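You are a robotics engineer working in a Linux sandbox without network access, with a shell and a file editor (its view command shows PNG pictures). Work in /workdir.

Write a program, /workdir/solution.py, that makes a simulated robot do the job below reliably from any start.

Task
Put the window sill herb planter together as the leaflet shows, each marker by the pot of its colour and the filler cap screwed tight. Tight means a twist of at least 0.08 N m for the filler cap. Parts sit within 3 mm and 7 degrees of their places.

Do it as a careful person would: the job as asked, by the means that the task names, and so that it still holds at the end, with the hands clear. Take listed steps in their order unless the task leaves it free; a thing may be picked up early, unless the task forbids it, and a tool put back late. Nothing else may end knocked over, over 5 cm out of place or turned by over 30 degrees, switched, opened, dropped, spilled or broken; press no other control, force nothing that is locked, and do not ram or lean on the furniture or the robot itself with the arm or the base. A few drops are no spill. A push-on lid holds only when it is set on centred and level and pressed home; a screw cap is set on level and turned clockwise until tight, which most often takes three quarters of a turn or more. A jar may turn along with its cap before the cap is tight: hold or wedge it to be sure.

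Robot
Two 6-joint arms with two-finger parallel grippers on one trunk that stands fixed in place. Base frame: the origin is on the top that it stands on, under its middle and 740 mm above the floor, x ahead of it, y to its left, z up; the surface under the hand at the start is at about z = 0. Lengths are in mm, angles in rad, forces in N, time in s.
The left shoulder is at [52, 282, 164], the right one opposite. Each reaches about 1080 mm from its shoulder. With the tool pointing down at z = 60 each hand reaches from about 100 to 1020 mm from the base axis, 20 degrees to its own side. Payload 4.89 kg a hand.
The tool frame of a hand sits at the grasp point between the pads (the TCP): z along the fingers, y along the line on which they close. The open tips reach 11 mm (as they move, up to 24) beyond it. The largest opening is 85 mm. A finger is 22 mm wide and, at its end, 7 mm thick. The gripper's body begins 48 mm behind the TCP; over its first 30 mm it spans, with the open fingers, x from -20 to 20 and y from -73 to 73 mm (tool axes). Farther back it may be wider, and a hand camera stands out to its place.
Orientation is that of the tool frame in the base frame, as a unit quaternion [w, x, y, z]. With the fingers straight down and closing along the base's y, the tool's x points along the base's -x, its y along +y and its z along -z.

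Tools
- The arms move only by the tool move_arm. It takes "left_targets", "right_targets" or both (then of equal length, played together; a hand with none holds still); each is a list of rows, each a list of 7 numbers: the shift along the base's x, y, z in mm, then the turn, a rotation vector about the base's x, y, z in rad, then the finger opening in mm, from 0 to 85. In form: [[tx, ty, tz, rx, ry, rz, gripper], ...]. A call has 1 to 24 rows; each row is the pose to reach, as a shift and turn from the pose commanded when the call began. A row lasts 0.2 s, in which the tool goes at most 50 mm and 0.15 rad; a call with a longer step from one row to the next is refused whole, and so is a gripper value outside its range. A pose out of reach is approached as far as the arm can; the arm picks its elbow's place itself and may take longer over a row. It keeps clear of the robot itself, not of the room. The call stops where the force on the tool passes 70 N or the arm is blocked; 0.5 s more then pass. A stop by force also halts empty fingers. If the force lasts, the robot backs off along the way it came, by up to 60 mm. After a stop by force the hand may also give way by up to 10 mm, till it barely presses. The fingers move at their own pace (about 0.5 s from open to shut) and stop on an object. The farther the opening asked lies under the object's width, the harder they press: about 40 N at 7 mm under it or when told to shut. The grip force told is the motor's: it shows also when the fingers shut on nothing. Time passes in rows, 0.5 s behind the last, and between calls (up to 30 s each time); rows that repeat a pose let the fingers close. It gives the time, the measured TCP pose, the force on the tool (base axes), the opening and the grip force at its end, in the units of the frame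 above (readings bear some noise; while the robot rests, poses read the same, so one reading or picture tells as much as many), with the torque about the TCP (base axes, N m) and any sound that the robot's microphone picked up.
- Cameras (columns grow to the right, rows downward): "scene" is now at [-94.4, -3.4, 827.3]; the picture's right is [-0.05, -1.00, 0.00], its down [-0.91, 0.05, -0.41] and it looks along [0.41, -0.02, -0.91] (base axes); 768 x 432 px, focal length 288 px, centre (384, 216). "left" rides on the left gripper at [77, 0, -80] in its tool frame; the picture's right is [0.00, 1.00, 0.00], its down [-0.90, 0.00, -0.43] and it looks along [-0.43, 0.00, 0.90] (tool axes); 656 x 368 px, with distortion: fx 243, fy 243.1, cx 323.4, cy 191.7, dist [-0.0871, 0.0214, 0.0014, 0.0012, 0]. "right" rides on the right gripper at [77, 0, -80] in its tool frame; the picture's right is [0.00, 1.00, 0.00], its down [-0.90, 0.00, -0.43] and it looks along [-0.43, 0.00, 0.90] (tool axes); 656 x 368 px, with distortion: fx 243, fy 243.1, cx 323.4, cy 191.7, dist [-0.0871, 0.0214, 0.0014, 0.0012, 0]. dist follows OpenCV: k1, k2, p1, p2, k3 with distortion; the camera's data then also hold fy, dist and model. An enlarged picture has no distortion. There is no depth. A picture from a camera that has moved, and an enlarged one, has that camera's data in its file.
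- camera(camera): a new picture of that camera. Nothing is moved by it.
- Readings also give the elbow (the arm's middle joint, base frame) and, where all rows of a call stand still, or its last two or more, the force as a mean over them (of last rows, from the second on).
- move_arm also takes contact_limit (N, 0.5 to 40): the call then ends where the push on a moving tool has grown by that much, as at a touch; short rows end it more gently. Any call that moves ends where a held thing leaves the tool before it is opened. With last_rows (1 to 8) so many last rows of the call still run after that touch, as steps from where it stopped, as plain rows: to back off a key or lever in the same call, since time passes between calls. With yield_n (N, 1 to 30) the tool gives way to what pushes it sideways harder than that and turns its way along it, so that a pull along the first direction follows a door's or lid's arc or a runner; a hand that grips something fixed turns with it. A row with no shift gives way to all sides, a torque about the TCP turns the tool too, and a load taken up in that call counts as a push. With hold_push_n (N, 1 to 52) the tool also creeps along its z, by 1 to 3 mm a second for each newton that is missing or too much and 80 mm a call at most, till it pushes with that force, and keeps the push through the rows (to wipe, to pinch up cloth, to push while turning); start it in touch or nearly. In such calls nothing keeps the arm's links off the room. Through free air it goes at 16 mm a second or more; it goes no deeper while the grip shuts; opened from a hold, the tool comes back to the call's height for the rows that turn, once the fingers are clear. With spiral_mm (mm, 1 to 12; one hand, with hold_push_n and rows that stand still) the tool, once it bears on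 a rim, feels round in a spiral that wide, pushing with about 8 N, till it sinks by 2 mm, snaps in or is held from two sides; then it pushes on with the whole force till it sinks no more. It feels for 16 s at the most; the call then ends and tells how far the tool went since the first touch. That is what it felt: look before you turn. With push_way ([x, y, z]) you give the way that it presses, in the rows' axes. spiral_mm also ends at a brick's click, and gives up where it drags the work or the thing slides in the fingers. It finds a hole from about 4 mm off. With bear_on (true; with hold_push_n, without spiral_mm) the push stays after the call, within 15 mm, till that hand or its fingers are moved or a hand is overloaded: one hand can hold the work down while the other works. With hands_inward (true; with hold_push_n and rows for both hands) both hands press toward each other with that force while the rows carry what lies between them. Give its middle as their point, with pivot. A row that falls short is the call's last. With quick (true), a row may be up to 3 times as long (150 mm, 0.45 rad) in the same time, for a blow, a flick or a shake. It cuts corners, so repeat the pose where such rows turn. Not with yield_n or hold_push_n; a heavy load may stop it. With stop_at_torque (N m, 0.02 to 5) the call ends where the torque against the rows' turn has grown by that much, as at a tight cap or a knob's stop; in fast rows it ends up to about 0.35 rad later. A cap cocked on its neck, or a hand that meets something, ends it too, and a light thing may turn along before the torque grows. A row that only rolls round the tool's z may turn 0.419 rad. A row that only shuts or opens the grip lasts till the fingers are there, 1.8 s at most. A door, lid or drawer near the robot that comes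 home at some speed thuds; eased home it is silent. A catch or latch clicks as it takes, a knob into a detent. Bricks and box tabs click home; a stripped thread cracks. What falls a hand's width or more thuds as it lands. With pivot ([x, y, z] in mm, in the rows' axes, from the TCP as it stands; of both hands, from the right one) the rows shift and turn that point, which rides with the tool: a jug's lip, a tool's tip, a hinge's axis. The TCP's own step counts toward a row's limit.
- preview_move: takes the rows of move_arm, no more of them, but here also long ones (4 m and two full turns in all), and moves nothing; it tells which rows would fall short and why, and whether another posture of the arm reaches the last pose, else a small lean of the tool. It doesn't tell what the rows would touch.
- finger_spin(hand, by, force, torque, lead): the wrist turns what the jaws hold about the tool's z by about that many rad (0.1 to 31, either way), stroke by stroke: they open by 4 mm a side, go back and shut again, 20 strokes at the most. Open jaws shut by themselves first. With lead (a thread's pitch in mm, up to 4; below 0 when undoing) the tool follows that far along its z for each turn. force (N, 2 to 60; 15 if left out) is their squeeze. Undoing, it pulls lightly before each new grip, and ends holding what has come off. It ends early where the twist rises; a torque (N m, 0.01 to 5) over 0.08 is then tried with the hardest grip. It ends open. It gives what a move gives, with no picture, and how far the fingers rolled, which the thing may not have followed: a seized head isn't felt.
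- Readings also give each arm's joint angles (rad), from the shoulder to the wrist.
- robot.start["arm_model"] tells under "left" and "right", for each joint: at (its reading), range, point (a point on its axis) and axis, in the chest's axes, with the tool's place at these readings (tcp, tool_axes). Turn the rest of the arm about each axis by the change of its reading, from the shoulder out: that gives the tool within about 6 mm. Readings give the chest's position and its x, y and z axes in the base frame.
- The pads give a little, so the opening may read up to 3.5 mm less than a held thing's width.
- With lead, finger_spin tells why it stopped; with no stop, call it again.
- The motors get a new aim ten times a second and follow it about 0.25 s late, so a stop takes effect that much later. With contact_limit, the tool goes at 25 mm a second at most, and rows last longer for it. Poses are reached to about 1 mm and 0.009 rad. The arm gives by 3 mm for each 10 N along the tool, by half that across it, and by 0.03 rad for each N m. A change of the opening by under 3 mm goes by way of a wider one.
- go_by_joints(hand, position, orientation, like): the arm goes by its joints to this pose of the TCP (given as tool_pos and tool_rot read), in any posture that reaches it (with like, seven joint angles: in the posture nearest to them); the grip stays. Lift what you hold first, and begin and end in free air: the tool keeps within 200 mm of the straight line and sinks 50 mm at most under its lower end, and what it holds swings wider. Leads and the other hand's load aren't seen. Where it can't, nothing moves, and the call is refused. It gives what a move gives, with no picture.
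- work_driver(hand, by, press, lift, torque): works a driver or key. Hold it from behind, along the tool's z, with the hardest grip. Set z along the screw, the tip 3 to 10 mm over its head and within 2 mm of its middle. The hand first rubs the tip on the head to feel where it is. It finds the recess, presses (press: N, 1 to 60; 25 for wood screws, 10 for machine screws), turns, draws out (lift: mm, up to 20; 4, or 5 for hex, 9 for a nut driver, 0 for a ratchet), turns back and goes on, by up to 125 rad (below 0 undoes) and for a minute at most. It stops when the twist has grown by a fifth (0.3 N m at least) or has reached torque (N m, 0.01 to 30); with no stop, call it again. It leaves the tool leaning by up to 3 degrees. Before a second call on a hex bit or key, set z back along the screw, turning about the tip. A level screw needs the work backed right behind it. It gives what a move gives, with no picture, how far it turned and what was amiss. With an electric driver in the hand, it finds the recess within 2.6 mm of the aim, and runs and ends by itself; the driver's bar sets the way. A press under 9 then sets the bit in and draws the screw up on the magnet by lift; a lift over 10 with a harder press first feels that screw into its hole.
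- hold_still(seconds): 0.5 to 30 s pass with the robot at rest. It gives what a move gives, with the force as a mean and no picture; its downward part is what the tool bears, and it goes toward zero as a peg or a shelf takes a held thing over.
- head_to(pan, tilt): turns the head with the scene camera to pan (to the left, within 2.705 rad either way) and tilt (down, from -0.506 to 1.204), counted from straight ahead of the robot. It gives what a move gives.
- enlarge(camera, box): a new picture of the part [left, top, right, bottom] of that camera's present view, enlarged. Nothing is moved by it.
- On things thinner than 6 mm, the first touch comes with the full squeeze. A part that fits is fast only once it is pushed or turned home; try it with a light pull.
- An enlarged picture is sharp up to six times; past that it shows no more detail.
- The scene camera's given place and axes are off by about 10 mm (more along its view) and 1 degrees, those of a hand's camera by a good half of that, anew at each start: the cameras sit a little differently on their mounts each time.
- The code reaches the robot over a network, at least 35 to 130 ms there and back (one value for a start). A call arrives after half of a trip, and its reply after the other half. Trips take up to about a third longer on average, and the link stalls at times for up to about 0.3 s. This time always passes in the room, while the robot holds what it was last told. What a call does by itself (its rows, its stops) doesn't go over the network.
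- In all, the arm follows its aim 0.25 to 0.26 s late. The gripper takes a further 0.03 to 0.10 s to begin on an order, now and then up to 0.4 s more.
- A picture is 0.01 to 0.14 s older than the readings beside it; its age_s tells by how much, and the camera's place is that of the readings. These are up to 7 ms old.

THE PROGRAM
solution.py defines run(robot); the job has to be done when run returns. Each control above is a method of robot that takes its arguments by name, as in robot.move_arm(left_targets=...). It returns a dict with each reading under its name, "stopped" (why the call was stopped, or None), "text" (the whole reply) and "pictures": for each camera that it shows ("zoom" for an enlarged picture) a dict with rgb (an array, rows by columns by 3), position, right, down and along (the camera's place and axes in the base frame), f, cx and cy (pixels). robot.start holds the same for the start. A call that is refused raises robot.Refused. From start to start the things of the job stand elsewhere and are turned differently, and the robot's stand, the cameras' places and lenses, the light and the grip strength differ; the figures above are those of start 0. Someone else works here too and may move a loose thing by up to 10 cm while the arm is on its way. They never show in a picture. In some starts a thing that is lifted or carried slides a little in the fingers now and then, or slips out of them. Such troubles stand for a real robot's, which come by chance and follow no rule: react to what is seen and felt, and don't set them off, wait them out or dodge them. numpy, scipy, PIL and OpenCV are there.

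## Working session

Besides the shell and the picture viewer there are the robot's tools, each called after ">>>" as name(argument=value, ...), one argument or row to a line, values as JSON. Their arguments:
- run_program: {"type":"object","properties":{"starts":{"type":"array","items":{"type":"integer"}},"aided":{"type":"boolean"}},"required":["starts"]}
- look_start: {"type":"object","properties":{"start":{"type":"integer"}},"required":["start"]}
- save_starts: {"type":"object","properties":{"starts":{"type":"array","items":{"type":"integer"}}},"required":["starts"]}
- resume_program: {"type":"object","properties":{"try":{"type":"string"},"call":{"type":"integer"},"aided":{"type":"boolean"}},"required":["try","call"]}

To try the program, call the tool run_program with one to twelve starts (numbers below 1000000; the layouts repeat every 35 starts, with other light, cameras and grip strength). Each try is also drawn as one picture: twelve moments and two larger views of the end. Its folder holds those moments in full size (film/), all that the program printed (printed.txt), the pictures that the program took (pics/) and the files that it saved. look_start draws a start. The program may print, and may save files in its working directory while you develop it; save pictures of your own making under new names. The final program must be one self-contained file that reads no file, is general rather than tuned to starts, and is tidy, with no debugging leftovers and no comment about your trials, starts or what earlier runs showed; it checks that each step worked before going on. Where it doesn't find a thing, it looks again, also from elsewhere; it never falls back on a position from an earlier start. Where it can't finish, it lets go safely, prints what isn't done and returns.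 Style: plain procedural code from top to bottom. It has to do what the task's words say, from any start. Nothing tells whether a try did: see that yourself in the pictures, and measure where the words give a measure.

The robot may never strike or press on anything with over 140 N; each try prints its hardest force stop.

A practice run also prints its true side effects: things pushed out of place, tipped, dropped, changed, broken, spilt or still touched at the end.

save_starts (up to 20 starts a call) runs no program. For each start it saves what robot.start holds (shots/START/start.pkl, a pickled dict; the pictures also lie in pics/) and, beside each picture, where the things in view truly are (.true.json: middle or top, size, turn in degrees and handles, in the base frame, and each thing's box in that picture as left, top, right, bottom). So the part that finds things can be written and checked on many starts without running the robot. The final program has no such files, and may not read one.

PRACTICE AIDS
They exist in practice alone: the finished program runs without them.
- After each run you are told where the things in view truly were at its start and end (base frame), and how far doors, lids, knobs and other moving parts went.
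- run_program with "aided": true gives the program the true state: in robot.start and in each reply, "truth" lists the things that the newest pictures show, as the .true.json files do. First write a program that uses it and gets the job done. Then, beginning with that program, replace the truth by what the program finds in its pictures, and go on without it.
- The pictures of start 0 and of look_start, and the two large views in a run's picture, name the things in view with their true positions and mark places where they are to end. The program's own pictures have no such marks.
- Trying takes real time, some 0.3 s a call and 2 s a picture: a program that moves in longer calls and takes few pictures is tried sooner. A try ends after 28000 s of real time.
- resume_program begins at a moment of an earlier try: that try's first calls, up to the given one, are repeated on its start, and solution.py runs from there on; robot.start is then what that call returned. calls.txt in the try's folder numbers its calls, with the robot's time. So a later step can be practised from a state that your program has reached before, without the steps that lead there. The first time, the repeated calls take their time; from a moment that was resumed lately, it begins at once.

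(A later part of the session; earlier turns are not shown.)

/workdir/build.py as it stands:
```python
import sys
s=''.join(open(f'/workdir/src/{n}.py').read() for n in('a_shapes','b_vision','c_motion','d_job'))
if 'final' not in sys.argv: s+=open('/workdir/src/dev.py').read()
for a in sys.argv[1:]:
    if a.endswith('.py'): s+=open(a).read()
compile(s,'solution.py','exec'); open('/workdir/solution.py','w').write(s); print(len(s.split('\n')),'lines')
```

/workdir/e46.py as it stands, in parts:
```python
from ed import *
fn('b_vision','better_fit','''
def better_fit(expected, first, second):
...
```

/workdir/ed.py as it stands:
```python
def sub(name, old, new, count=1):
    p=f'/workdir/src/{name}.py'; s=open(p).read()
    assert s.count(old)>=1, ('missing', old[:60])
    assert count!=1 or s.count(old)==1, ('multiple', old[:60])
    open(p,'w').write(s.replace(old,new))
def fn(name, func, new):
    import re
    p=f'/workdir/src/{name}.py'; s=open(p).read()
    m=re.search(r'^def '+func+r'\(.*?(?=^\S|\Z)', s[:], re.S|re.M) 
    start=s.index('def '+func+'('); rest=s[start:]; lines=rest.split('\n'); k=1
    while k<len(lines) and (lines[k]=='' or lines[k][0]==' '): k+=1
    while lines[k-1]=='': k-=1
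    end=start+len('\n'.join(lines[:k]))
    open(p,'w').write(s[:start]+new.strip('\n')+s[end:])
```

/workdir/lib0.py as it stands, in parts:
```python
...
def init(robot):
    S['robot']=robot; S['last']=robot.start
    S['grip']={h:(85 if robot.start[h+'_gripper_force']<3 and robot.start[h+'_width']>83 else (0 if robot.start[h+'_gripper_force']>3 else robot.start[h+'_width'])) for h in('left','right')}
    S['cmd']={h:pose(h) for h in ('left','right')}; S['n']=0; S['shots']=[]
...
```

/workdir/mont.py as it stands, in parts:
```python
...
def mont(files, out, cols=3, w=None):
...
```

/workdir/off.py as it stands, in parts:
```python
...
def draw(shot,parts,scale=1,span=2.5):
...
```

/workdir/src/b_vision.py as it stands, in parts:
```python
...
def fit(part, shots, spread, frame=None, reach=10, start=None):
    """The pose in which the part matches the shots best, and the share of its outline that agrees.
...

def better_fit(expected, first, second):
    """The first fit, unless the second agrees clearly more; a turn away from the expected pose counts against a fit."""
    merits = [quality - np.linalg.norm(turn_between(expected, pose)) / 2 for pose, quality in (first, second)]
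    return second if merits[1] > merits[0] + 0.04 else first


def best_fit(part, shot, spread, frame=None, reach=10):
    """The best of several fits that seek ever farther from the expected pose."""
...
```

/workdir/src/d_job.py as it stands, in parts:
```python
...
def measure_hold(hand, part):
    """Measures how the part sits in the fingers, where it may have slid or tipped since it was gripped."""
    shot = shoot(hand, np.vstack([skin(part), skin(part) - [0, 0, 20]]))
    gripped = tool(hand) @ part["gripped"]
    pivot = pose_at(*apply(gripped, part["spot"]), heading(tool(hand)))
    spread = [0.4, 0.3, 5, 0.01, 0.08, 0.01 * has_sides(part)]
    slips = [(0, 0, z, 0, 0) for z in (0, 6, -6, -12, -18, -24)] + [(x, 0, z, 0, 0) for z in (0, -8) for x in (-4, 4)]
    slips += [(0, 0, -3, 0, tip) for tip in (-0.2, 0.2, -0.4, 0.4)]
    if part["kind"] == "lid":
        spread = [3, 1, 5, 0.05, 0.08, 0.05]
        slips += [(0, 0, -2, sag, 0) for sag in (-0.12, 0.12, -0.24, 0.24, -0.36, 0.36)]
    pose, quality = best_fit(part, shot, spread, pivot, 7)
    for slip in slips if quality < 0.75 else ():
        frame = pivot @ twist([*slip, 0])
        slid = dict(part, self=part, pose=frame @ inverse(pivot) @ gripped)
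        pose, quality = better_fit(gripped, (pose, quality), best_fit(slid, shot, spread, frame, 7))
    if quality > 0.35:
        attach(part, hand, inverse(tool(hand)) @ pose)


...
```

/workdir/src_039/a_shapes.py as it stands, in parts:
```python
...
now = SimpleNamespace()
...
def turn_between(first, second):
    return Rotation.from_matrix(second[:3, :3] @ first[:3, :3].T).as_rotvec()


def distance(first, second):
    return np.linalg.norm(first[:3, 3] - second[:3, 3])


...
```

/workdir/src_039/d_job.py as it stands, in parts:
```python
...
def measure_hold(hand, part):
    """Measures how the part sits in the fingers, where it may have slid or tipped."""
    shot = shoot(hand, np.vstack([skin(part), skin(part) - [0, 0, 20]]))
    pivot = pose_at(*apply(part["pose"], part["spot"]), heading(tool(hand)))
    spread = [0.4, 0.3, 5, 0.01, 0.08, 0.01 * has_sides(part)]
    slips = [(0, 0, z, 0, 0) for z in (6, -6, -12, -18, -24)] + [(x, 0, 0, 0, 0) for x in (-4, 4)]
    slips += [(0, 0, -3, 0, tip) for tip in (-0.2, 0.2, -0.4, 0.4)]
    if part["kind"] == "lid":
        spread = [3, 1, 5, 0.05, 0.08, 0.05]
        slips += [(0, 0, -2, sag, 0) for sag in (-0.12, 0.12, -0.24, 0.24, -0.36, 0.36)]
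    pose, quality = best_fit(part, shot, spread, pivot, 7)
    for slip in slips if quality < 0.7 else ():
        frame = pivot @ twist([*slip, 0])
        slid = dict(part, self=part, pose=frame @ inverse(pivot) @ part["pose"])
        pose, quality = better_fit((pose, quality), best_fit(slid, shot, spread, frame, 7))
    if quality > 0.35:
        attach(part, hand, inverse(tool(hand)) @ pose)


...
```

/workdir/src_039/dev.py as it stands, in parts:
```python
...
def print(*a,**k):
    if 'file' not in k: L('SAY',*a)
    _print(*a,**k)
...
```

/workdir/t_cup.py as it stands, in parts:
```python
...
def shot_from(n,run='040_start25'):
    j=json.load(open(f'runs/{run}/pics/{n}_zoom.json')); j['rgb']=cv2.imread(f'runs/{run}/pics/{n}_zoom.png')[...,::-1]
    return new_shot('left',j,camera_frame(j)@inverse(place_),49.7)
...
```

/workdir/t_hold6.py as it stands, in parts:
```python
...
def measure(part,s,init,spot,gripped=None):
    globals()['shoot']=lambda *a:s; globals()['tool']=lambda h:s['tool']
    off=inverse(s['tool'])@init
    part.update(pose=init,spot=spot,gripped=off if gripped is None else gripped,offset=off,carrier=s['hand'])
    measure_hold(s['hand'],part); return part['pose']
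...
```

```bash
cd /workdir && cat > e47.py <<'E'
from ed import *
fn('b_vision','better_fit','''
def better_fit(expected, first, second):
    """The first fit, unless the second agrees clearly more; being far from the expected pose counts against a fit."""
    merits = [quality - np.linalg.norm(turn_between(expected, pose)) / 2 - distance(expected, pose) / 200
              for pose, quality in (first, second)]
    return second if merits[1] > merits[0] + 0.04 else first
''')
sub('d_job','for slip in slips if quality < 0.75 else ()','for slip in slips if quality < 0.7 else ()')
E
python3 e47.py && timeout 500 python3 t_hold6.py && cat > t_x.py <<'E'
from t_hold6 import *
import t_hold6 as m, t_cup
for n in sorted(int(os.path.basename(p)[:-9]) for p in glob.glob('runs/040_start25/pics/*_zoom.png')):
    if not 305<=n<=312: continue
    s=t_cup.shot_from(n); part=t_cup.part; init=s['tool']@t_cup.offset0
    now.parts=[dict(p,carrier=None) for p in t_cup.f['parts']]; part=now.parts[t_cup.f['index']]
    p=measure(part,s,init,(0,0,52)); print(n,p[:3,3]-init[:3,3],np.degrees(turn_between(init,p)))
E
python3 t_x.py
```

```text
389 time 0.1495407412168606 2.4725732803344727
init [0.77 0.79 0.6 ]
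old [0.92 0.58 0.96]
new [0.91 0.57 0.89]
022_start16 15 lid [ 2.3  4.8 -0.9] [2.9 0.7 0.4] [2.9 0.7 0.4]
022_start16 54 cup [0.3 0.  0.2] [2.6 0.9 1.2] [2.6 0.9 1.2]
022_start16 60 basil pot [2.1 0.4 0.4] [2.8 0.6 0. ] [2.6 0.5 0.1]
022_start16 66 sage pot [ 1.4 -0.2  0.2] [3.  0.5 0.2] [3.  0.5 0.2]
023_start3 20 cap [ 0.9 -4.   0.4] [ 3.4 -3.9  2.3] [ 1.1 -0.3  1.7]
024_start45 20 cap [ 0.5 -4.4 -0.6] [ 1.6 -4.2 -0.1] [ 0.3 -0.3  2.3]
029_start20 20 cap [1.1 0.2 0.4] [ 2.3 -0.8 11.3] [1.4 0.5 0.4]
029_start20 22 cap [  1.5   6.7 -10.9] [  1.9   7.2 -10.5] [ 2.1  8.1 -9.8]
033_start20 65 basil pot [  2.1 -13.4 -72.7] [  2.1 -13.4 -72.7] [  2.1 -13.4 -72.7]
033_start20 168 basil pot [ 0.8 -0.7  0.6] [ 0.3 -0.8  6.4] [ 0.3 -0.8  6.4]
037_start20 36 cap [0.1 0.  0.3] [ 1.3 -0.9 11.6] [0.8 0.6 0.1]
037_start20 38 cap [  1.    6.6 -10.8] [  1.4   8.1 -10.4] [  1.4   8.1 -10.2]
037_start20 78 cap [ 1.   1.5 -0.9] [ 0.3  3.8 -0.7] [ 0.3  3.8 -0.7]
039_start13 106 basil marker [0.9 0.3 0.2] [ 1.7 -1.9  4.1] [ 1.7 -2.   4.1]
039_start5 64 basil pot [ 0.8 -0.5  0.1] [ 0.8 -3.1  0.2] [ 0.8 -3.1  0.2]
310 [-0.15 -0.21 -1.38] [-6.36  0.26 -0.  ]
311 [-0.18 -0.07 -1.91] [-6.26  0.26  0.  ]
```

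```bash
cd /workdir && cat > t_x.py <<'E'
from t_hold6 import *
import t_hold6 as m, t_cup
bf=m.best_fit
def spy(part,shot,spread,frame,reach):
    r=bf(part,shot,spread,frame,reach); print('   ',part['pose'][:3,3]-I[:3,3],round(r[1],2),r[0][:3,3]-I[:3,3],np.degrees(turn_between(I,r[0]))); return r
m.best_fit=spy
s=t_cup.shot_from(310); I=init=s['tool']@t_cup.offset0
now.parts=[dict(p,carrier=None) for p in t_cup.f['parts']]; part=now.parts[t_cup.f['index']]
p=measure(part,s,init,(0,0,52)); print(p[:3,3]-init[:3,3],np.degrees(turn_between(init,p)))
mont([draw(s,[dict(part,self=part,pose=q)]) for q in(init,p)],'v/m.png',2,700)
E
python3 t_x.py
```

```text
    [0. 0. 0.] 0.26 [-0.2  -1.88 -1.21] [-2.11  0.08  0.  ]
    [ 0. -0.  0.] 0.26 [-0.19 -1.85 -0.99] [-2.06  0.08 -0.  ]
    [ 0. -0.  6.] 0.52 [ -1.72 -14.27  18.34] [-19.07   0.87  -0.03]
    [ 0. -0. -6.] 0.25 [-0.24 -1.37 -1.2 ] [-1.57  0.04 -0.  ]
    [  0.  -0. -12.] 0.39 [ -0.12  -3.66 -16.87] [-6.15  0.32  0.03]
    [  0.  -0. -18.] 0.23 [  0.44   0.83 -21.95] [0.15 0.07 0.  ]
    [  0.  -0. -24.] 0.43 [ -0.36 -12.11 -10.74] [-15.77   0.88   0.01]
    [-0.19 -4.    0.  ] 0.14 [-0.33 -3.31 -8.53] [ 0.62 -0.03 -0.01]
    [0.19 4.   0.  ] 0.66 [-0.15 -0.21 -1.38] [-6.36  0.26 -0.  ]
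    [-0.19 -4.   -8.  ] 0.16 [-0.24 -6.03 -7.18] [-2.23  0.05 -0.  ]
    [ 0.19  4.   -8.  ] 0.65 [-0.1   0.79 -1.63] [-5.31  0.21 -0.  ]
    [ 0.48 10.32 -1.95] 0.28 [ 0.33 12.92  1.22] [14.51 -0.58  0.02]
    [ -0.48 -10.32  -1.97] 0.51 [-1.08 -8.19 13.82] [-12.24   0.39   0.08]
    [ 0.95 20.22  1.12] 0.3 [ 0.91 18.66  2.4 ] [22.17 -1.01  0.01]
    [ -0.95 -20.23   1.08] 0.34 [ -1.68 -17.1    6.51] [-18.49   0.86   0.01]
[-0.15 -0.21 -1.38] [-6.36  0.26 -0.  ]
```

View /workdir/v/m.png

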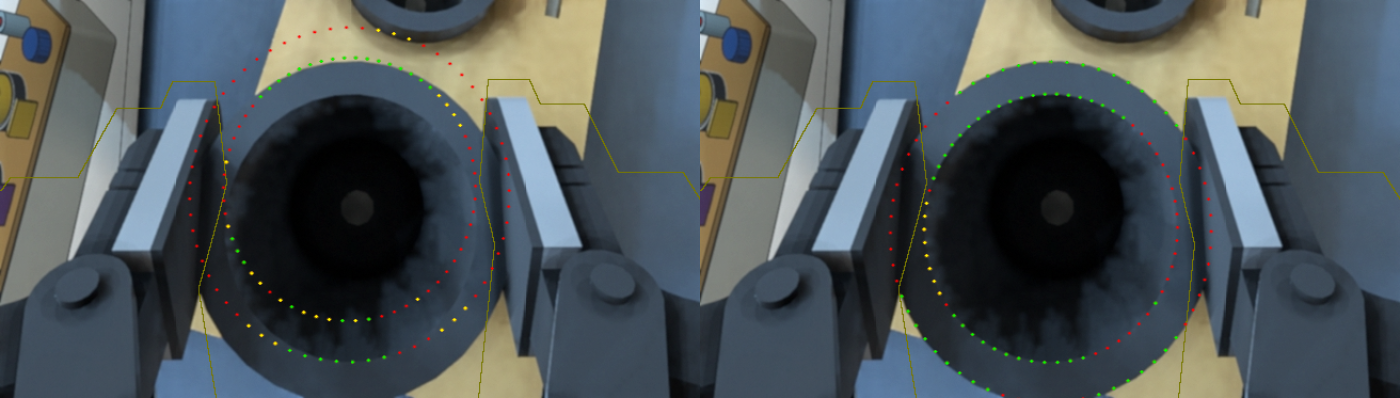

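```bash
cd /workdir && awk 'length>120' src/[a-d]_*.py; python3 unused.py | grep -v shadows; python3 build.py && cp -r src src_047
```

```text
unused top ['run']
1716 lines
```

>>> run_program(
  starts=[25,9,11,17],
  aided=true,
)

```text
start 25: the program ran to its end; ended at 632 s after 510 calls; force stops 0; side effects: none; picture: runs/047_start25/film.png
truly, at the start (base frame, mm): planter trough middle [397.0, -15.0, 33.0], turned -108.0 degrees; planter lid middle [176.0, 85.0, 13.0], turned -99.0 degrees; wick cup middle [426.0, 233.0, 30.0], turned -108.0 degrees; basil pot middle [278.0, 356.0, 51.0], turned 6.0 degrees; basil marker middle [375.0, -296.0, 30.0], turned -86.0 degrees; sage pot middle [310.0, 193.0, 51.0], turned -64.0 degrees; sage marker middle [379.0, -351.0, 30.0], turned -86.0 degrees; wick cup middle [457.0, 348.0, 30.0], turned 139.0 degrees; chives pot middle [358.0, 337.0, 54.0], turned 161.0 degrees; chives marker middle [371.0, -241.0, 30.0], turned -86.0 degrees; gauge tube middle [433.0, -257.0, 49.0], turned -86.0 degrees; float stick middle [438.0, -326.0, 56.0], turned -86.0 degrees; filler cap middle [305.0, -226.0, 8.0], turned -152.0 degrees; door panel middle [296.0, 497.0, 74.0], turned -90.0 degrees; parts holder middle [405.0, -294.0, 14.0], turned -86.0 degrees; panel holder middle [261.0, 497.0, 14.0], turned -90.0 degrees
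truly, at the end (base frame, mm): planter trough middle [397.0, -15.0, 33.0], turned -108.0 degrees; planter lid middle [397.0, -16.0, 72.0], turned -108.0 degrees; wick cup middle [393.0, -63.0, 57.0], turned -145.0 degrees; basil pot middle [440.0, 81.0, 87.0], turned 98.0 degrees; basil marker middle [398.0, 95.0, 74.0], turned -108.0 degrees; wick cup middle [440.0, 82.0, 57.0], turned 72.0 degrees; sage pot middle [417.0, 9.0, 87.0], turned -118.0 degrees; sage marker middle [374.0, 23.0, 74.0], turned -108.0 degrees; wick cup middle [416.0, 10.0, 57.0], turned 20.0 degrees; chives pot middle [393.0, -63.0, 90.0], turned 82.0 degrees; chives marker middle [351.0, -49.0, 74.0], turned -108.0 degrees; gauge tube middle [386.0, -131.0, 60.0], turned -128.0 degrees; float stick middle [386.0, -131.0, 72.0], turned -88.0 degrees; filler cap middle [345.0, -118.0, 80.0], turned -162.0 degrees; door panel middle [296.0, 497.0, 74.0], turned -90.0 degrees; name plate middle [221.0, 497.0, 33.0], turned -90.0 degrees
lid: the fingers met something on their way to the lid
lid: the lid is no longer where it was seen
The planter is put together.

start 9: the program ran to its end; ended at 580 s after 476 calls; force stops 0; side effects: none; picture: runs/047_start9/film.png
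truly, at the start (base frame, mm): planter trough middle [386.0, -23.0, 33.0], turned -91.0 degrees; planter lid middle [219.0, -101.0, 13.0], turned -88.0 degrees; wick cup middle [431.0, 372.0, 30.0], turned -105.0 degrees; basil pot middle [395.0, 289.0, 51.0], turned 77.0 degrees; basil marker middle [421.0, -344.0, 30.0], turned -74.0 degrees; wick cup middle [149.0, 138.0, 30.0], turned 57.0 degrees; sage pot middle [324.0, 179.0, 51.0], turned -174.0 degrees; sage marker middle [436.0, -397.0, 30.0], turned -74.0 degrees; wick cup middle [155.0, 249.0, 30.0], turned -151.0 degrees; chives pot middle [322.0, 318.0, 54.0], turned 72.0 degrees; chives marker middle [406.0, -291.0, 30.0], turned -74.0 degrees; gauge tube middle [469.0, -294.0, 49.0], turned -74.0 degrees; float stick middle [488.0, -362.0, 56.0], turned -74.0 degrees; filler cap middle [311.0, -244.0, 8.0], turned 145.0 degrees; leaflet middle [585.0, 41.0, 133.0], turned -86.0 degrees; parts holder middle [450.0, -336.0, 14.0], turned -74.0 degrees
truly, at the end (base frame, mm): planter trough middle [385.0, -23.0, 33.0], turned -91.0 degrees; planter lid middle [385.0, -23.0, 72.0], turned -91.0 degrees; wick cup middle [394.0, -69.0, 57.0], turned 170.0 degrees; basil pot middle [396.0, 83.0, 87.0], turned 55.0 degrees; basil marker middle [352.0, 83.0, 74.0], turned -91.0 degrees; wick cup middle [396.0, 7.0, 57.0], turned 56.0 degrees; sage pot middle [396.0, 6.0, 87.0], turned 168.0 degrees; sage marker middle [351.0, 8.0, 74.0], turned -91.0 degrees; wick cup middle [396.0, 83.0, 57.0], turned 46.0 degrees; chives pot middle [393.0, -69.0, 90.0], turned 16.0 degrees; chives marker middle [350.0, -68.0, 74.0], turned -91.0 degrees; gauge tube middle [409.0, -136.0, 60.0], turned -47.0 degrees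; float stick middle [408.0, -137.0, 72.0], turned -69.0 degrees; filler cap middle [365.0, -136.0, 80.0], turned 124.0 degrees; door panel middle [296.0, 497.0, 74.0], turned -90.0 degrees; name plate middle [221.0, 497.0, 33.0], turned -90.0 degrees
The planter is put together.

start 11: the program ran to its end; ended at 641 s after 528 calls; force stops 0; side effects: none; picture: runs/047_start11/film.png
truly, at the start (base frame, mm): planter trough middle [386.0, -66.0, 33.0], turned -98.0 degrees; planter lid middle [217.0, 27.0, 13.0], turned 97.0 degrees; wick cup middle [457.0, 165.0, 30.0], turned -132.0 degrees; basil pot middle [494.0, 261.0, 51.0], turned -10.0 degrees; basil marker middle [358.0, -353.0, 30.0], turned -81.0 degrees; wick cup middle [492.0, 347.0, 30.0], turned 5.0 degrees; sage pot middle [339.0, 151.0, 51.0], turned 68.0 degrees; sage marker middle [367.0, -407.0, 30.0], turned -81.0 degrees; wick cup middle [153.0, 239.0, 30.0], turned -175.0 degrees; chives pot middle [302.0, 266.0, 54.0], turned -17.0 degrees; chives marker middle [349.0, -298.0, 30.0], turned -81.0 degrees; gauge tube middle [412.0, -309.0, 49.0], turned -81.0 degrees; float stick middle [423.0, -378.0, 56.0], turned -81.0 degrees; filler cap middle [175.0, -303.0, 8.0], turned 15.0 degrees; leaflet middle [615.0, -41.0, 133.0], turned -91.0 degrees; door panel middle [296.0, 447.0, 74.0], turned -90.0 degrees
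truly, at the end (base frame, mm): planter trough middle [380.0, -71.0, 33.0], turned -99.0 degrees; planter lid middle [380.0, -71.0, 72.0], turned -99.0 degrees; wick cup middle [382.0, -118.0, 57.0], turned -172.0 degrees; basil pot middle [408.0, 32.0, 87.0], turned -20.0 degrees; basil marker middle [365.0, 40.0, 74.0], turned -99.0 degrees; wick cup middle [395.0, -43.0, 57.0], turned -99.0 degrees; sage pot middle [396.0, -43.0, 87.0], turned 46.0 degrees; sage marker middle [352.0, -36.0, 74.0], turned -99.0 degrees; wick cup middle [408.0, 31.0, 57.0], turned -44.0 degrees; chives pot middle [383.0, -118.0, 90.0], turned -69.0 degrees; chives marker middle [340.0, -111.0, 74.0], turned -99.0 degrees; gauge tube middle [389.0, -186.0, 60.0], turned -60.0 degrees; float stick middle [389.0, -186.0, 72.0], turned -83.0 degrees; filler cap middle [344.0, -179.0, 80.0], turned -46.0 degrees; door panel middle [296.0, 447.0, 74.0], turned -90.0 degrees; panel holder middle [261.0, 447.0, 14.0], turned -90.0 degrees
lid: the lid is no longer where it was seen
The planter is put together.

start 17: the program ran to its end; ended at 635 s after 539 calls; force stops 0; side effects: none; picture: runs/047_start17/film.png
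truly, at the start (base frame, mm): planter trough middle [383.0, 36.0, 33.0], turned -86.0 degrees; planter lid middle [209.0, 41.0, 13.0], turned 97.0 degrees; wick cup middle [89.0, 143.0, 30.0], turned 156.0 degrees; basil pot middle [499.0, 369.0, 51.0], turned 52.0 degrees; basil marker middle [462.0, -274.0, 30.0], turned -91.0 degrees; sage pot middle [399.0, 235.0, 51.0], turned 102.0 degrees; sage marker middle [462.0, -329.0, 30.0], turned -91.0 degrees; wick cup middle [569.0, 453.0, 30.0], turned -106.0 degrees; chives pot middle [417.0, 339.0, 54.0], turned 17.0 degrees; chives marker middle [463.0, -219.0, 30.0], turned -91.0 degrees; gauge tube middle [522.0, -240.0, 49.0], turned -91.0 degrees; float stick middle [522.0, -310.0, 56.0], turned -91.0 degrees; filler cap middle [351.0, -175.0, 8.0], turned -34.0 degrees; leaflet middle [616.0, 102.0, 133.0], turned -88.0 degrees; parts holder middle [492.0, -275.0, 14.0], turned -91.0 degrees; leaflet middle [505.0, 772.0, 133.0], turned -90.0 degrees
truly, at the end (base frame, mm): planter trough middle [382.0, 36.0, 33.0], turned -86.0 degrees; planter lid middle [382.0, 37.0, 72.0], turned -86.0 degrees; wick cup middle [395.0, -9.0, 57.0], turned -177.0 degrees; basil pot middle [385.0, 144.0, 87.0], turned 83.0 degrees; basil marker middle [341.0, 140.0, 74.0], turned -86.0 degrees; wick cup middle [390.0, 68.0, 57.0], turned -177.0 degrees; sage pot middle [390.0, 68.0, 87.0], turned 133.0 degrees; sage marker middle [346.0, 65.0, 74.0], turned -86.0 degrees; wick cup middle [385.0, 143.0, 57.0], turned -148.0 degrees; chives pot middle [394.0, -9.0, 90.0], turned -29.0 degrees; chives marker middle [351.0, -11.0, 74.0], turned -86.0 degrees; gauge tube middle [415.0, -75.0, 60.0], turned -123.0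 degrees; float stick middle [415.0, -75.0, 72.0], turned -85.0 degrees; filler cap middle [372.0, -77.0, 80.0], turned -85.0 degrees; door panel middle [296.0, 547.0, 74.0], turned -90.0 degrees; name plate middle [221.0, 547.0, 33.0], turned -90.0 degrees
chives marker: the chives marker left the fingers
The planter is put together.
```

```bash
cd /workdir && grep -v preview runs/047_start25/dev.txt | sed -n 20,60p | cut -c1-230; echo; grep -v preview runs/047_start11/dev.txt | grep -E "trough|lid|SAY" | head -40 | cut -c1-220
```

```text
[43 98s] SAY lid: the fingers met something on their way to the lid
[43 98s] INSTALL lid
[45 104s]  plan lid [184.5  59.4  13. ] left (8, 10, -3) yaw 90 lean 0
[47 107s]   look l lid FAIL [0.16] moved [ 7.9 -0.4  0. ] err [ -20.7 -114. ] dfoot -0.0 dyaw 0.0 tilt 0.0/0 true [213.0, 173.0, 13.0] # 18
[47 107s] SAY lid: the lid is no longer where it was seen
[47 107s] INSTALL lid
[62 138s]  found lid err [ 1.2 -1.4] dfoot -0.0 dyaw -0.5 tilt 0.0/0 true [213.0, 173.0, 13.0]
[62 138s]  found trough err [-0.3 -0.8] dfoot -0.0 dyaw 179.7 tilt 0.0/0 true [397.0, -15.0, 33.0]
[62 138s]  found holder err [-0.7 -0.7] dfoot -0.0 dyaw 0.2 tilt 0.0/0 true [405.0, -294.0, 14.0]
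[62 138s]  found cap err [ 0.3 -0.1] dfoot -0.0 tilt 0.0/0 true [305.0, -226.0, 8.0]
[62 138s]  found chives pot err [-0.  -0.2] dfoot -0.0 tilt 0.0/0 true [358.0, 337.0, 54.0]
[62 138s]  found sage pot err [ 0.  -2.8] dfoot -0.0 tilt 0.0/0 true [310.0, 193.0, 51.0]
[62 138s]  found basil pot err [ 0.4 -2.8] dfoot -0.0 tilt 0.0/0 true [278.0, 356.0, 51.0]
[62 138s]  found cup err [-1.2 -1. ] dfoot -0.0 tilt 0.0/0 true [426.0, 233.0, 30.0]
[62 138s]  found cup err [-0.1 -2. ] dfoot -0.0 tilt 0.0/0 true [457.0, 348.0, 30.0]
[62 138s]  found cup err [-1.  -0.3] dfoot -0.0 tilt 0.0/0 true [159.0, 343.0, 30.0]
[62 138s]  plan lid [214.2 171.6  13. ] left (8, 10, -3) yaw 90 lean 0
[64 166s]   look l lid OK [0.96] moved [-1.5  1.2 -0. ] err [-0.3 -0.1] dfoot -0.0 dyaw 0.0 tilt 0.0/0 true [213.0, 173.0, 13.0] # 25
[66 167s]   look l lid OK [0.89] moved [0.2 0.4 0. ] err [-0.1  0.2] dfoot -0.0 dyaw 0.0 tilt 0.0/0 true [213.0, 173.0, 13.0] # 26
[67 167s]     move_arm l {'contact_limit': 5} [222.1 164.   25.7] w 61.7 F [0.1, 0.5, -0.4] [] 
[70 172s]   hold lid [0.85] w 30.1 moved [0.7 0.1 0. ] err [0.1 0.6] dfoot -0.2 dyaw 0.1 tilt 0.1/0 true [213.0, 173.0, 42.0] # 27
[71 173s]   gripped 30.1 23.5
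[73 177s]   hold lid [0.71] w 30.1 moved [-0.1  0.5 -0.4] err [-0.5  0.1] dfoot -0.1 dyaw -0.0 tilt 0.2/0 true [421.0, -23.0, 196.0] # 28
[74 177s]   look l trough OK [1.0] moved [-0.3  1.3 -0. ] err [-0.6  0.5] dfoot -0.0 dyaw 179.7 tilt 0.0/0 true [397.0, -15.0, 33.0] # 29
[74 177s]   goal [403.2 -25.9  85.3] yaw -18
[76 179s]     move_arm l {'contact_limit': 4} [404.4 -25.6  94.1] w 30.1 F [0.1, -0.1, -1.3] [] 
[78 182s]     move_arm l {'contact_limit': 4} [403.7 -25.7  85.6] w 30.1 F [0.7, -0.2, -1.5] [] TOUCH
[82 188s]   look l lid OK [0.96] moved [-0.3 -0.2 -0.1] err [-0.4  0.5] dfoot -0.4 dyaw -0.3 tilt 0.2/0 true [397.0, -15.0, 72.0] # 30
[82 188s] INSTALL cap
[83 192s]  plan cap [ 305.3 -226.1   -0. ] right (0, 0, 10) yaw 368 lean 0
[85 196s]   look r cap OK [0.97] moved [-1.  -1.2 -0. ] err [-0.7 -1.3] dfoot -0.0 tilt 0.0/0 true [305.0, -226.0, 8.0] # 31
[87 197s]   look r cap OK [0.97] moved [0.  0.3 0. ] err [-0.7 -1. ] dfoot -0.0 tilt 0.0/0 true [305.0, -226.0, 8.0] # 32
[88 197s]     move_arm r {'contact_limit': 5} [ 304.  -227.4   26.7] w 47.7 F [0.5, 0.0, -0.7] [] 
[90 202s]   gripped 31.9 23.7
[92 204s]   hold cap [0.91] w 31.9 moved [-0.3 -1.2  0.7] err [-0.6 -1.2] dfoot 0.0 tilt 2.0/0 true [344.0, -117.0, 125.0] # 33
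[93 204s]   look r lid OK [0.94] moved [ 0.2 -1.6 -0. ] err [-0.2 -1.1] dfoot -0.0 dyaw -0.4 tilt 0.0/0 true [397.0, -15.0, 72.0] # 34
[93 204s]   goal [ 343.3 -116.5  104.1] yaw -3
[95 205s]     move_arm r {'contact_limit': 4} [ 343.4 -117.2  112.8] w 31.9 F [-0.7, -1.1, 0.0] [] 
[97 208s]     move_arm r {'contact_limit': 4} [ 343.3 -116.2  105. ] w 31.9 F [-0.3, -0.9, 0.2] [] TOUCH
[101 214s]   look r lid OK [0.94] moved [ 0.6  0.2 -0. ] err [ 0.4 -0.9] dfoot -0.0 dyaw -0.3 tilt 0.0/0 true [397.0, -15.0, 72.0] # 35
[102 214s]   look r cap OK [0.99] moved [-0.  -0.1 -0.2] err [-0.1 -1.6] dfoot -0.4 tilt 0.5/0 true [345.0, -116.0, 86.0] # 36

[0 0s] INSTALL lid
[23 44s]  found lid err [16.6 -1.2] dfoot -0.0 dyaw 0.6 tilt 0.0/0 true [217.0, 27.0, 13.0]
[30 56s]  mount left 0.95 [-2.1 -5.6 -3.7] [ -7.9 -16.5   4.8] lid [217.7  27.5] 97.34
[37 70s]  mount right 0.98 [3.5 0.2 6.3] [15.   5.4  2.8] lid [216.6  26.9] 97.24
[37 70s]  found lid err [-1.2  0.6] dfoot -0.0 dyaw 0.3 tilt 0.0/0 true [217.0, 27.0, 13.0]
[37 70s]  found trough err [-1.2  1. ] dfoot -0.0 dyaw 179.7 tilt 0.0/0 true [386.0, -66.0, 33.0]
[37 70s]  plan lid [215.8  27.6  13. ] right (8, 10, -3) yaw 90 lean 0
[39 91s]   look r lid OK [0.97] moved [ 1.3 -0.9 -0. ] err [ 0.1 -0.2] dfoot -0.0 dyaw 0.2 tilt 0.0/0 true [217.0, 27.0, 13.0] # 16
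[42 93s]   look r lid FAIL [0.03] moved [-3.2 -3.4 -0. ] err [70.9 10.4] dfoot -0.0 dyaw -21.4 tilt 0.0/0 true [143.0, 13.0, 13.0] # 17
[42 93s] SAY lid: the lid is no longer where it was seen
[42 93s] INSTALL lid
[57 122s]  found lid err [1.5 1.9] dfoot -0.0 dyaw 0.6 tilt 0.0/0 true [143.0, 13.0, 13.0]
[57 122s]  found trough err [-1.1  0.8] dfoot -0.0 dyaw 179.6 tilt 0.0/0 true [386.0, -66.0, 33.0]
[58 141s]  plan lid [144.5  14.9  13. ] right (8, 10, -3) yaw 90 lean 0
[61 148s]   look r lid OK [0.96] moved [-2.1 -1.7 -0. ] err [-0.6  0.2] dfoot -0.0 dyaw 0.4 tilt 0.0/0 true [143.0, 13.0, 13.0] # 24
[63 149s]   look r lid OK [0.98] moved [-0.1  0.2  0. ] err [-0.7  0.4] dfoot -0.0 dyaw 0.3 tilt 0.0/0 true [143.0, 13.0, 13.0] # 25
[68 155s]   hold lid [0.99] w 30.1 moved [-0.5  0.7  0.3] err [-0.2  0.8] dfoot -0.2 dyaw -0.5 tilt 0.2/0 true [140.0, 13.0, 43.0] # 26
[72 165s]   hold lid [0.89] w 30.1 moved [-1.   0.4  0.3] err [-0.7 -0.6] dfoot 1.1 dyaw -0.3 tilt 0.0/0 true [411.0, -68.0, 195.0] # 27
[73 165s]   look r trough OK [1.0] moved [ 0.1 -0.4 -0. ] err [-1.   0.4] dfoot -0.0 dyaw 179.7 tilt 0.0/0 true [386.0, -66.0, 33.0] # 28
[84 177s]   look r lid OK [1.0] moved [0.3 0.2 0.5] err [-0.8 -0.3] dfoot 0.0 dyaw -0.2 tilt 0.2/0 true [386.0, -65.0, 72.0] # 29
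[96 191s]   look r lid OK [0.95] moved [0.1 0.7 0. ] err [-0.6  0.4] dfoot -0.0 dyaw -0.3 tilt 0.0/0 true [386.0, -65.0, 72.0] # 33
[106 218s]   look r lid OK [0.93] moved [-5.7 -6.   0. ] err [-0.3  0.4] dfoot -0.0 dyaw 0.0 tilt 0.0/0 true [380.0, -71.0, 72.0] # 34
[110 224s]   look l lid OK [0.87] moved [ 1.3  0.2 -0. ] err [1.  0.6] dfoot -0.0 dyaw 0.2 tilt 0.0/0 true [380.0, -71.0, 72.0] # 36
[115 230s]   look r lid OK [0.89] moved [-1.5 -0.2 -0. ] err [-0.5  0.4] dfoot -0.0 dyaw 0.1 tilt 0.0/0 true [380.0, -71.0, 71.0] # 37
[127 308s]   look r lid OK [0.94] moved [ 0.2 -0.2 -0. ] err [-0.3  0.2] dfoot -0.0 dyaw -0.2 tilt 0.0/0 true [380.0, -71.0, 72.0] # 38
[139 320s]   look r lid OK [0.91] moved [-0.3  0.1 -0. ] err [-0.6  0.3] dfoot -0.0 dyaw -0.2 tilt 0.0/0 true [380.0, -71.0, 72.0] # 43
[149 334s]   look r lid OK [0.87] moved [-0.  -0.4 -0. ] err [-0.6 -0. ] dfoot -0.0 dyaw -0.2 tilt 0.0/0 true [380.0, -71.0, 72.0] # 44
[163 347s]   look r lid OK [0.98] moved [-0.3  0.2  0. ] err [-0.9  0.2] dfoot -0.0 dyaw -0.2 tilt 0.0/0 true [380.0, -71.0, 72.0] # 49
[172 360s]   look r lid OK [0.85] moved [ 0.5 -0.1 -0. ] err [-0.4  0.1] dfoot -0.0 dyaw -0.1 tilt 0.0/0 true [380.0, -71.0, 72.0] # 50
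[186 380s]   look l lid OK [0.94] moved [1.  0.1 0. ] err [0.6 0.3] dfoot -0.0 dyaw -0.1 tilt 0.0/0 true [380.0, -71.0, 72.0] # 55
[195 393s]   look l lid OK [0.98] moved [-0.3 -0.1 -0. ] err [0.3 0.2] dfoot -0.0 dyaw -0.1 tilt 0.0/0 true [380.0, -71.0, 72.0] # 56
[207 409s]   look l lid OK [0.97] moved [ 0.2 -0.   0. ] err [0.5 0.2] dfoot -0.0 dyaw -0.2 tilt 0.0/0 true [380.0, -71.0, 72.0] # 61
[216 422s]   look l lid OK [0.92] moved [ 0.2 -0.3 -0. ] err [ 0.7 -0.1] dfoot -0.0 dyaw -0.1 tilt 0.0/0 true [380.0, -71.0, 72.0] # 62
[231 441s]   look l lid OK [0.98] moved [0.2 0.4 0. ] err [0.9 0.3] dfoot -0.0 dyaw -0.1 tilt 0.0/0 true [380.0, -71.0, 72.0] # 67
[242 457s]   look l lid OK [0.9] moved [ 0.3 -0.4  0. ] err [1.2 0.9] dfoot -0.0 dyaw -0.3 tilt 0.0/0 true [380.0, -72.0, 72.0] # 68
[257 474s]   look l lid OK [0.83] moved [-0.  -0.1  0. ] err [1.2 0.8] dfoot -0.0 dyaw -0.2 tilt 0.0/0 true [380.0, -72.0, 72.0] # 73
[267 488s]   look l lid OK [0.9] moved [-0.1  0.1  0. ] err [1.1 1. ] dfoot -0.0 dyaw -0.2 tilt 0.0/0 true [380.0, -72.0, 72.0] # 74
[281 503s]   look l lid OK [0.95] moved [-0.5  0.  -0. ] err [0.6 1. ] dfoot -0.0 dyaw -0.3 tilt 0.0/0 true [380.0, -72.0, 72.0] # 79
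[292 517s]   look l lid OK [0.9] moved [ 0.3 -0.2  0. ] err [0.9 0.8] dfoot -0.0 dyaw -0.3 tilt 0.0/0 true [380.0, -72.0, 72.0] # 80
[305 535s]   look l lid OK [0.97] moved [-0.5  0.2  0. ] err [0.4 1. ] dfoot -0.0 dyaw -0.3 tilt 0.0/0 true [380.0, -72.0, 72.0] # 85
```

```bash
cd /workdir && grep -v preview runs/047_start25/dev.txt | sed -n 13,21p | cut -c1-230; echo; grep -v preview runs/047_start11/dev.txt | awk -F'[][ ]' '$2>=84 && $2<=108' | cut -c1-330
```

```text
[37 70s]  found cup err [-0.1 -1.5] dfoot -0.0 tilt 0.0/0 true [426.0, 233.0, 30.0]
[37 70s]  found cup err [-0.2 -2.1] dfoot -0.0 tilt 0.0/0 true [457.0, 348.0, 30.0]
[37 70s]  found cup err [-0.9 -0.6] dfoot -0.0 tilt 0.0/0 true [159.0, 343.0, 30.0]
[37 70s]  plan lid [175.5  84.2  13. ] right (8, 10, -3) yaw 90 lean 0
[39 93s]   look r lid OK [0.99] moved [ 0.4 -0.1  0. ] err [-0.1 -0.9] dfoot -0.0 dyaw -0.4 tilt 0.0/0 true [176.0, 85.0, 13.0] # 16
[41 94s]   look r lid OK [0.47] moved [  8.5 -24.8  -0. ] err [-14.5 -79.6] dfoot -0.0 dyaw -0.5 tilt 0.0/0 true [199.0, 139.0, 13.0] # 17
[43 96s]     move_arm r {'contact_limit': 5} [193.   49.9  31.2] w 62.0 F [-0.1, -1.6, 2.2] [] TOUCH
[43 98s] SAY lid: the fingers met something on their way to the lid
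[43 98s] INSTALL lid

[84 177s]   look r lid OK [1.0] moved [0.3 0.2 0.5] err [-0.8 -0.3] dfoot 0.0 dyaw -0.2 tilt 0.2/0 true [386.0, -65.0, 72.0] # 29
[84 177s] INSTALL cap
[84 177s]  plan cap [ 174.4 -304.1    0. ] right (0, 0, 10) yaw 45 lean 0.44
[86 181s]   look r cap OK [0.92] moved [0.5 0.6 0. ] err [-0.1 -0.5] dfoot -0.0 tilt 0.0/0 true [175.0, -303.0, 8.0] # 30
[89 183s]   look r cap OK [0.88] moved [ 0.1 -0.3  0. ] err [-0.  -0.8] dfoot -0.0 tilt 0.0/0 true [175.0, -303.0, 8.0] # 31
[90 183s]     move_arm r {'contact_limit': 5} [ 179.1 -300.2   27.6] w 48.4 F [-0.5, -0.5, -0.3] [] 
[93 188s]   gripped 31.1 44.5
[95 191s]   hold cap [0.85] w 31.1 moved [-0.  -0.5  1. ] err [-0.8 -0.4] dfoot 0.9 tilt 1.8/1 true [352.0, -173.0, 123.0] # 32
[96 191s]   look r lid OK [0.95] moved [0.1 0.7 0. ] err [-0.6  0.4] dfoot -0.0 dyaw -0.3 tilt 0.0/0 true [386.0, -65.0, 72.0] # 33
[96 191s]   goal [ 358.8 -174.4  105.4] yaw -8
[98 193s]     move_arm r {'contact_limit': 4} [ 359.6 -174.5  115.1] w 31.1 F [0.4, -0.1, -0.1] [] 
[100 195s]     move_arm r {'contact_limit': 4} [ 358.4 -174.4  112.7] w 31.1 F [-0.3, 0.6, 0.3] [] TOUCH
[101 196s]     move_arm r {'contact_limit': 9} [ 358.  -174.7  112.2] w 31.0 F [0.0, -1.4, -0.9] [] TOUCH
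[102 197s]     move_arm r {'hold_push_n': 8, 'spiral_mm': 4, 'push_way': [0, 0, -1]} [ 351.  -180.6  106.4] w 31.0 F [5.1, -5.4, 8.1] ['the right tool went since the first touch: [-7.0, -6.4, -0.3]'] 
[106 218s]   look r lid OK [0.93] moved [-5.7 -6.   0. ] err [-0.3  0.4] dfoot -0.0 dyaw 0.0 tilt 0.0/0 true [380.0, -71.0, 72.0] # 34
[107 218s]   look r cap OK [1.0] moved [-0.1 -0.4 -0.1] err [-0.7  0.2] dfoot -0.2 tilt 0.4/0 true [345.0, -180.0, 86.0] # 35
[107 218s] SCREW
```

```bash
cd /workdir && cat > t_q.py <<'E'
import re,glob,collections,numpy as np
Q=collections.defaultdict(list)
for p in sorted(glob.glob('runs/0[234]*/dev.txt')):
    run=p.split('/')[1]
    if run[:3]<'022': continue
    for l in open(p):
        m=re.search(r'look [lr] (.*?) (OK|FAIL) \[(.*?)\] moved \[(.*?)\](?: err \[(.*?)\])?',l)
        if not m: continue
        q=max(map(float,m[3].split(','))); e=np.linalg.norm(np.array(m[5].split(),float)) if m[5] else -1
        mv=np.linalg.norm(np.array(m[4].split(),float)[:2])
        Q[m[1]].append((q,e,mv,run,l.split('#')[-1].strip(),m[2]))
for k,v in Q.items():
    good=[x for x in v if 0<=x[1]<4]; bad=[x for x in v if x[1]>=4 and x[0]>=.45]
    print(k,len(v),'good pct',np.percentile([x[0] for x in good],[0,1,5,50]).round(2),'lowest',[(x[0],x[3],x[4]) for x in sorted(good)[:4]])
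    print('    accepted but wrong',[(x[0],round(x[1]),round(x[2]),x[3],x[4],x[5]) for x in bad])
E
python3 t_q.py
```

```text
lid 1511 good pct [0.25 0.3  0.74 0.94] lowest [(0.25, '026_start13', '85'), (0.26, '026_start13', '87'), (0.27, '026_start13', '27'), (0.27, '026_start13', '66')]
    accepted but wrong [(0.45, 164, 2, '038_start7', '20', 'FAIL'), (0.47, 81, 26, '047_start25', '17', 'OK')]
trough 59 good pct [0.98 0.99 0.99 1.  ] lowest [(0.98, '024_start42', '16'), (0.99, '024_start43', '16'), (0.99, '037_start3520', '20'), (0.99, '024_start47', '16')]
    accepted but wrong [(0.95, 4, 5, '022_start16', '16', 'OK')]
cap 199 good pct [0.52 0.67 0.86 0.98] lowest [(0.52, '024_start45', '23'), (0.64, '039_start4', '36'), (0.68, '037_start3520', '22'), (0.77, '024_start43', '18')]
    accepted but wrong [(0.68, 6, 0, '023_start3', '23', 'OK'), (0.45, 4, 0, '025_start0', '23', 'FAIL'), (0.47, 8, 1, '025_start5', '25', 'FAIL')]
tube 184 good pct [0.62 0.64 0.72 0.8 ] lowest [(0.62, '039_start4', '59'), (0.63, '039_start4', '55'), (0.67, '037_start3520', '33'), (0.7, '026_start3', '46')]
    accepted but wrong []
stick 156 good pct [0.6  0.67 0.91 0.96] lowest [(0.6, '025_start9', '67'), (0.6, '025_start9', '68'), (0.88, '024_start42', '35'), (0.89, '047_start11', '51')]
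    accepted but wrong []
cup 363 good pct [0.58 0.62 0.68 0.83] lowest [(0.58, '047_start17', '51'), (0.61, '047_start17', '50'), (0.61, '022_start16', '45'), (0.62, '024_start43', '53')]
    accepted but wrong [(0.82, 4, 1, '025_start5', '132', 'OK')]
basil pot 173 good pct [0.07 0.09 0.14 0.82] lowest [(0.07, '025_start3', '195'), (0.08, '025_start3', '180'), (0.09, '025_start3', '167'), (0.11, '025_start3', '144')]
    accepted but wrong [(0.76, 80, 1, '023_start0', '65', 'OK'), (0.77, 184, 1, '025_start9', '94', 'OK'), (0.76, 183, 1, '025_start9', '96', 'OK'), (0.76, 185, 0, '025_start9', '98', 'OK')]
sage pot 118 good pct [0.76 0.78 0.8  0.86] lowest [(0.76, '025_start5', '145'), (0.78, '027_start2', '109'), (0.78, '024_start44', '69'), (0.79, '033_start5', '66')]
    accepted but wrong []
chives pot 121 good pct [0.82 0.84 0.85 0.88] lowest [(0.82, '025_start5', '168'), (0.84, '023_start8', '97'), (0.85, '024_start41', '75'), (0.85, '047_start9', '79')]
    accepted but wrong []
chives marker 196 good pct [0.28 0.75 0.84 0.93] lowest [(0.28, '026_start1', '107'), (0.74, '037_start3520', '85'), (0.8, '024_start41', '81'), (0.81, '039_start4', '107')]
    accepted but wrong [(0.81, 5, 0, '025_start5', '191', 'OK'), (0.96, 5, 0, '025_start5', '192', 'OK'), (0.96, 5, 0, '025_start5', '208', 'OK'), (1.0, 5, 0, '025_start5', '209', 'OK'), (0.93, 6, 1, '025_start5', '213', 'OK'), (0.89, 6, 0, '025_start5', '214', 'OK'), (0.94, 5, 0, '025_start5', '218', 'OK'), (0.99, 5, 0, '025_start5', '219', 'OK'), (0.92, 5, 0, '025_start5', '223', 'OK'), (0.97, 4, 1, '025_start5', '224', 'OK'), (0.79, 7, 1, '026_start3', '112', 'OK'), (0.91, 6, 1, '026_start3', '113', 'OK')]
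sage marker 128 good pct [0.82 0.83 0.89 0.93] lowest [(0.82, '025_start5', '226'), (0.82, '022_start16', '83'), (0.86, '024_start46', '90'), (0.87, '033_start5', '85')]
    accepted but wrong []
basil marker 133 good pct [0.8  0.84 0.9  0.93] lowest [(0.8, '022_start16', '89'), (0.83, '033_start5', '91'), (0.85, '025_start5', '232'), (0.88, '024_start42', '88')]
    accepted but wrong []
```

```bash
cd /workdir && cat >> t_q.py <<'E'
print()
v=[x for x in Q['lid'] if x[1]<4 and 0.45<=x[0]<0.8]
print(len(v)); 
for x in sorted(v)[:70]: print(x[0],round(x[1],1),round(x[2],1),x[3],x[4],end=' | ')
E
python3 t_q.py | tail -2
```

```text
145
0.53 0.6 0.3 026_start3 132 | 0.58 1.5 2.4 026_start3 146 | 0.59 1.3 1.0 022_start16 12 | 0.63 0.4 0.4 025_start3 258 | 0.64 1.0 1.3 026_start3 147 | 0.65 1.8 0.6 024_start48 73 | 0.66 0.6 1.0 041_start25 28 | 0.66 0.7 0.4 024_start45 21 | 0.67 1.0 0.2 033_start20 128 | 0.67 1.1 0.7 024_start44 56 | 0.67 1.2 1.1 024_start44 50 | 0.67 1.6 1.0 024_start48 67 | 0.67 1.7 0.6 024_start45 12 | 0.67 2.2 1.7 026_start3 117 | 0.68 1.4 0.2 027_start2 102 | 0.69 1.1 0.6 022_start16 13 | 0.69 1.2 0.3 024_start44 25 | 0.69 1.3 0.4 027_start2 96 | 0.69 1.4 1.5 022_start2 32 | 0.69 1.6 1.0 022_start16 44 | 0.7 0.4 0.7 026_start3 66 | 0.7 0.6 0.3 024_start48 24 | 0.7 0.9 0.5 024_start44 62 | 0.7 0.9 0.8 027_start2 51 | 0.7 1.2 0.3 033_start20 104 | 0.7 1.5 1.5 024_start44 68 | 0.7 1.6 0.7 033_start20 77 | 0.7 1.7 0.7 022_start2 70 | 0.71 0.6 1.5 047_start25 37 | 0.71 0.8 0.4 026_start3 32 | 0.71 0.8 0.6 022_start2 38 | 0.71 1.0 0.1 033_start20 143 | 0.71 1.0 0.3 026_start3 128 | 0.71 1.1 0.3 033_start20 71 | 0.72 0.1 1.4 024_start41 92 | 0.72 0.4 0.2 041_start25 89 | 0.72 0.5 0.1 025_start3 254 | 0.72 0.9 0.9 026_start3 124 | 0.72 1.3 1.3 027_start2 57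 | 0.72 1.4 1.1 022_start2 25 | 0.72 1.5 0.2 024_start48 49 | 0.72 1.7 0.6 022_start2 76 | 0.73 0.5 0.2 025_start9 97 | 0.73 0.5 0.2 026_start1 60 | 0.73 0.9 0.3 024_start44 32 | 0.73 0.9 0.4 024_start44 38 | 0.73 1.1 0.1 025_start3 91 | 0.73 1.6 2.0 024_start45 25 | 0.73 1.6 2.1 024_start45 33 | 0.74 0.2 0.9 024_start45 51 | 0.74 0.5 0.0 026_start3 123 | 0.74 0.6 0.9 024_start45 100 | 0.74 0.9 0.1 047_start25 105 | 0.74 0.9 0.1 024_start45 39 | 0.74 1.2 0.9 024_start46 24 | 0.74 1.3 0.1 025_start0 97 | 0.74 1.3 0.1 033_start20 200 | 0.74 1.3 1.7 022_start2 21 | 0.74 1.4 0.2 041_start25 96 | 0.75 0.6 0.1 025_start3 207 | 0.75 0.6 0.6 025_start9 34 | 0.75 0.7 0.1 025_start3 166 | 0.75 0.8 1.6 024_start41 43 | 0.75 0.9 0.3 047_start25 98 | 0.75 1.0 0.6 024_start45 99 | 0.75 1.1 1.4 025_start0 76 | 0.75 1.3 0.7 024_start45 40 | 0.75 1.3 0.3 023_start0 64 | 0.75 1.3 0.6 033_start5 15 | 0.75 1.5 1.6 024_start43 24 | 
```

```bash
cd /workdir && cat >> t_q.py <<'E'
print()
v=[(round(x[0]-x[2]/60,2),k,x[0],round(x[1],1),round(x[2],1),x[3],x[4]) for k in Q for x in Q[k] if x[0]>=0.45]
for x in sorted(v)[:22]: print(x)
E
python3 t_q.py | tail -22; grep -n "def distance" -A3 src/a_shapes.py
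```

```text
(np.float64(0.03), 'lid', 0.47, np.float64(80.9), np.float64(26.2), '047_start25', '17')
(np.float64(0.42), 'lid', 0.45, np.float64(164.0), np.float64(1.9), '038_start7', '20')
(np.float64(0.44), 'cap', 0.45, np.float64(4.1), np.float64(0.3), '025_start0', '23')
(np.float64(0.45), 'cap', 0.47, np.float64(8.3), np.float64(1.1), '025_start5', '25')
(np.float64(0.48), 'cap', 0.52, np.float64(1.2), np.float64(2.3), '024_start45', '23')
(np.float64(0.49), 'stick', 0.6, np.float64(2.2), np.float64(6.4), '025_start9', '67')
(np.float64(0.52), 'lid', 0.53, np.float64(0.6), np.float64(0.3), '026_start3', '132')
(np.float64(0.54), 'lid', 0.58, np.float64(1.5), np.float64(2.4), '026_start3', '146')
(np.float64(0.57), 'cup', 0.58, np.float64(0.4), np.float64(0.3), '047_start17', '51')
(np.float64(0.57), 'lid', 0.59, np.float64(1.3), np.float64(1.0), '022_start16', '12')
(np.float64(0.6), 'cup', 0.61, np.float64(0.4), np.float64(0.4), '047_start17', '50')
(np.float64(0.6), 'cup', 0.64, np.float64(0.7), np.float64(2.3), '024_start43', '52')
(np.float64(0.6), 'stick', 0.6, np.float64(2.3), np.float64(0.1), '025_start9', '68')
(np.float64(0.61), 'cup', 0.61, np.float64(1.1), np.float64(0.2), '022_start16', '45')
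(np.float64(0.61), 'cup', 0.63, np.float64(0.6), np.float64(1.3), '025_start3', '88')
(np.float64(0.61), 'tube', 0.62, np.float64(1.3), np.float64(0.6), '039_start4', '59')
(np.float64(0.62), 'cap', 0.64, np.float64(1.1), np.float64(1.1), '039_start4', '36')
(np.float64(0.62), 'cup', 0.62, np.float64(0.7), np.float64(0.0), '024_start43', '53')
(np.float64(0.62), 'cup', 0.65, np.float64(1.1), np.float64(2.0), '047_start17', '56')
(np.float64(0.62), 'lid', 0.63, np.float64(0.4), np.float64(0.4), '025_start3', '258')
(np.float64(0.62), 'lid', 0.64, np.float64(1.0), np.float64(1.3), '026_start3', '147')
(np.float64(0.62), 'tube', 0.63, np.float64(0.4), np.float64(0.3), '039_start4', '55')
52:def distance(first, second):
53-    return np.linalg.norm(first[:3, 3] - second[:3, 3])
54-
55-
```

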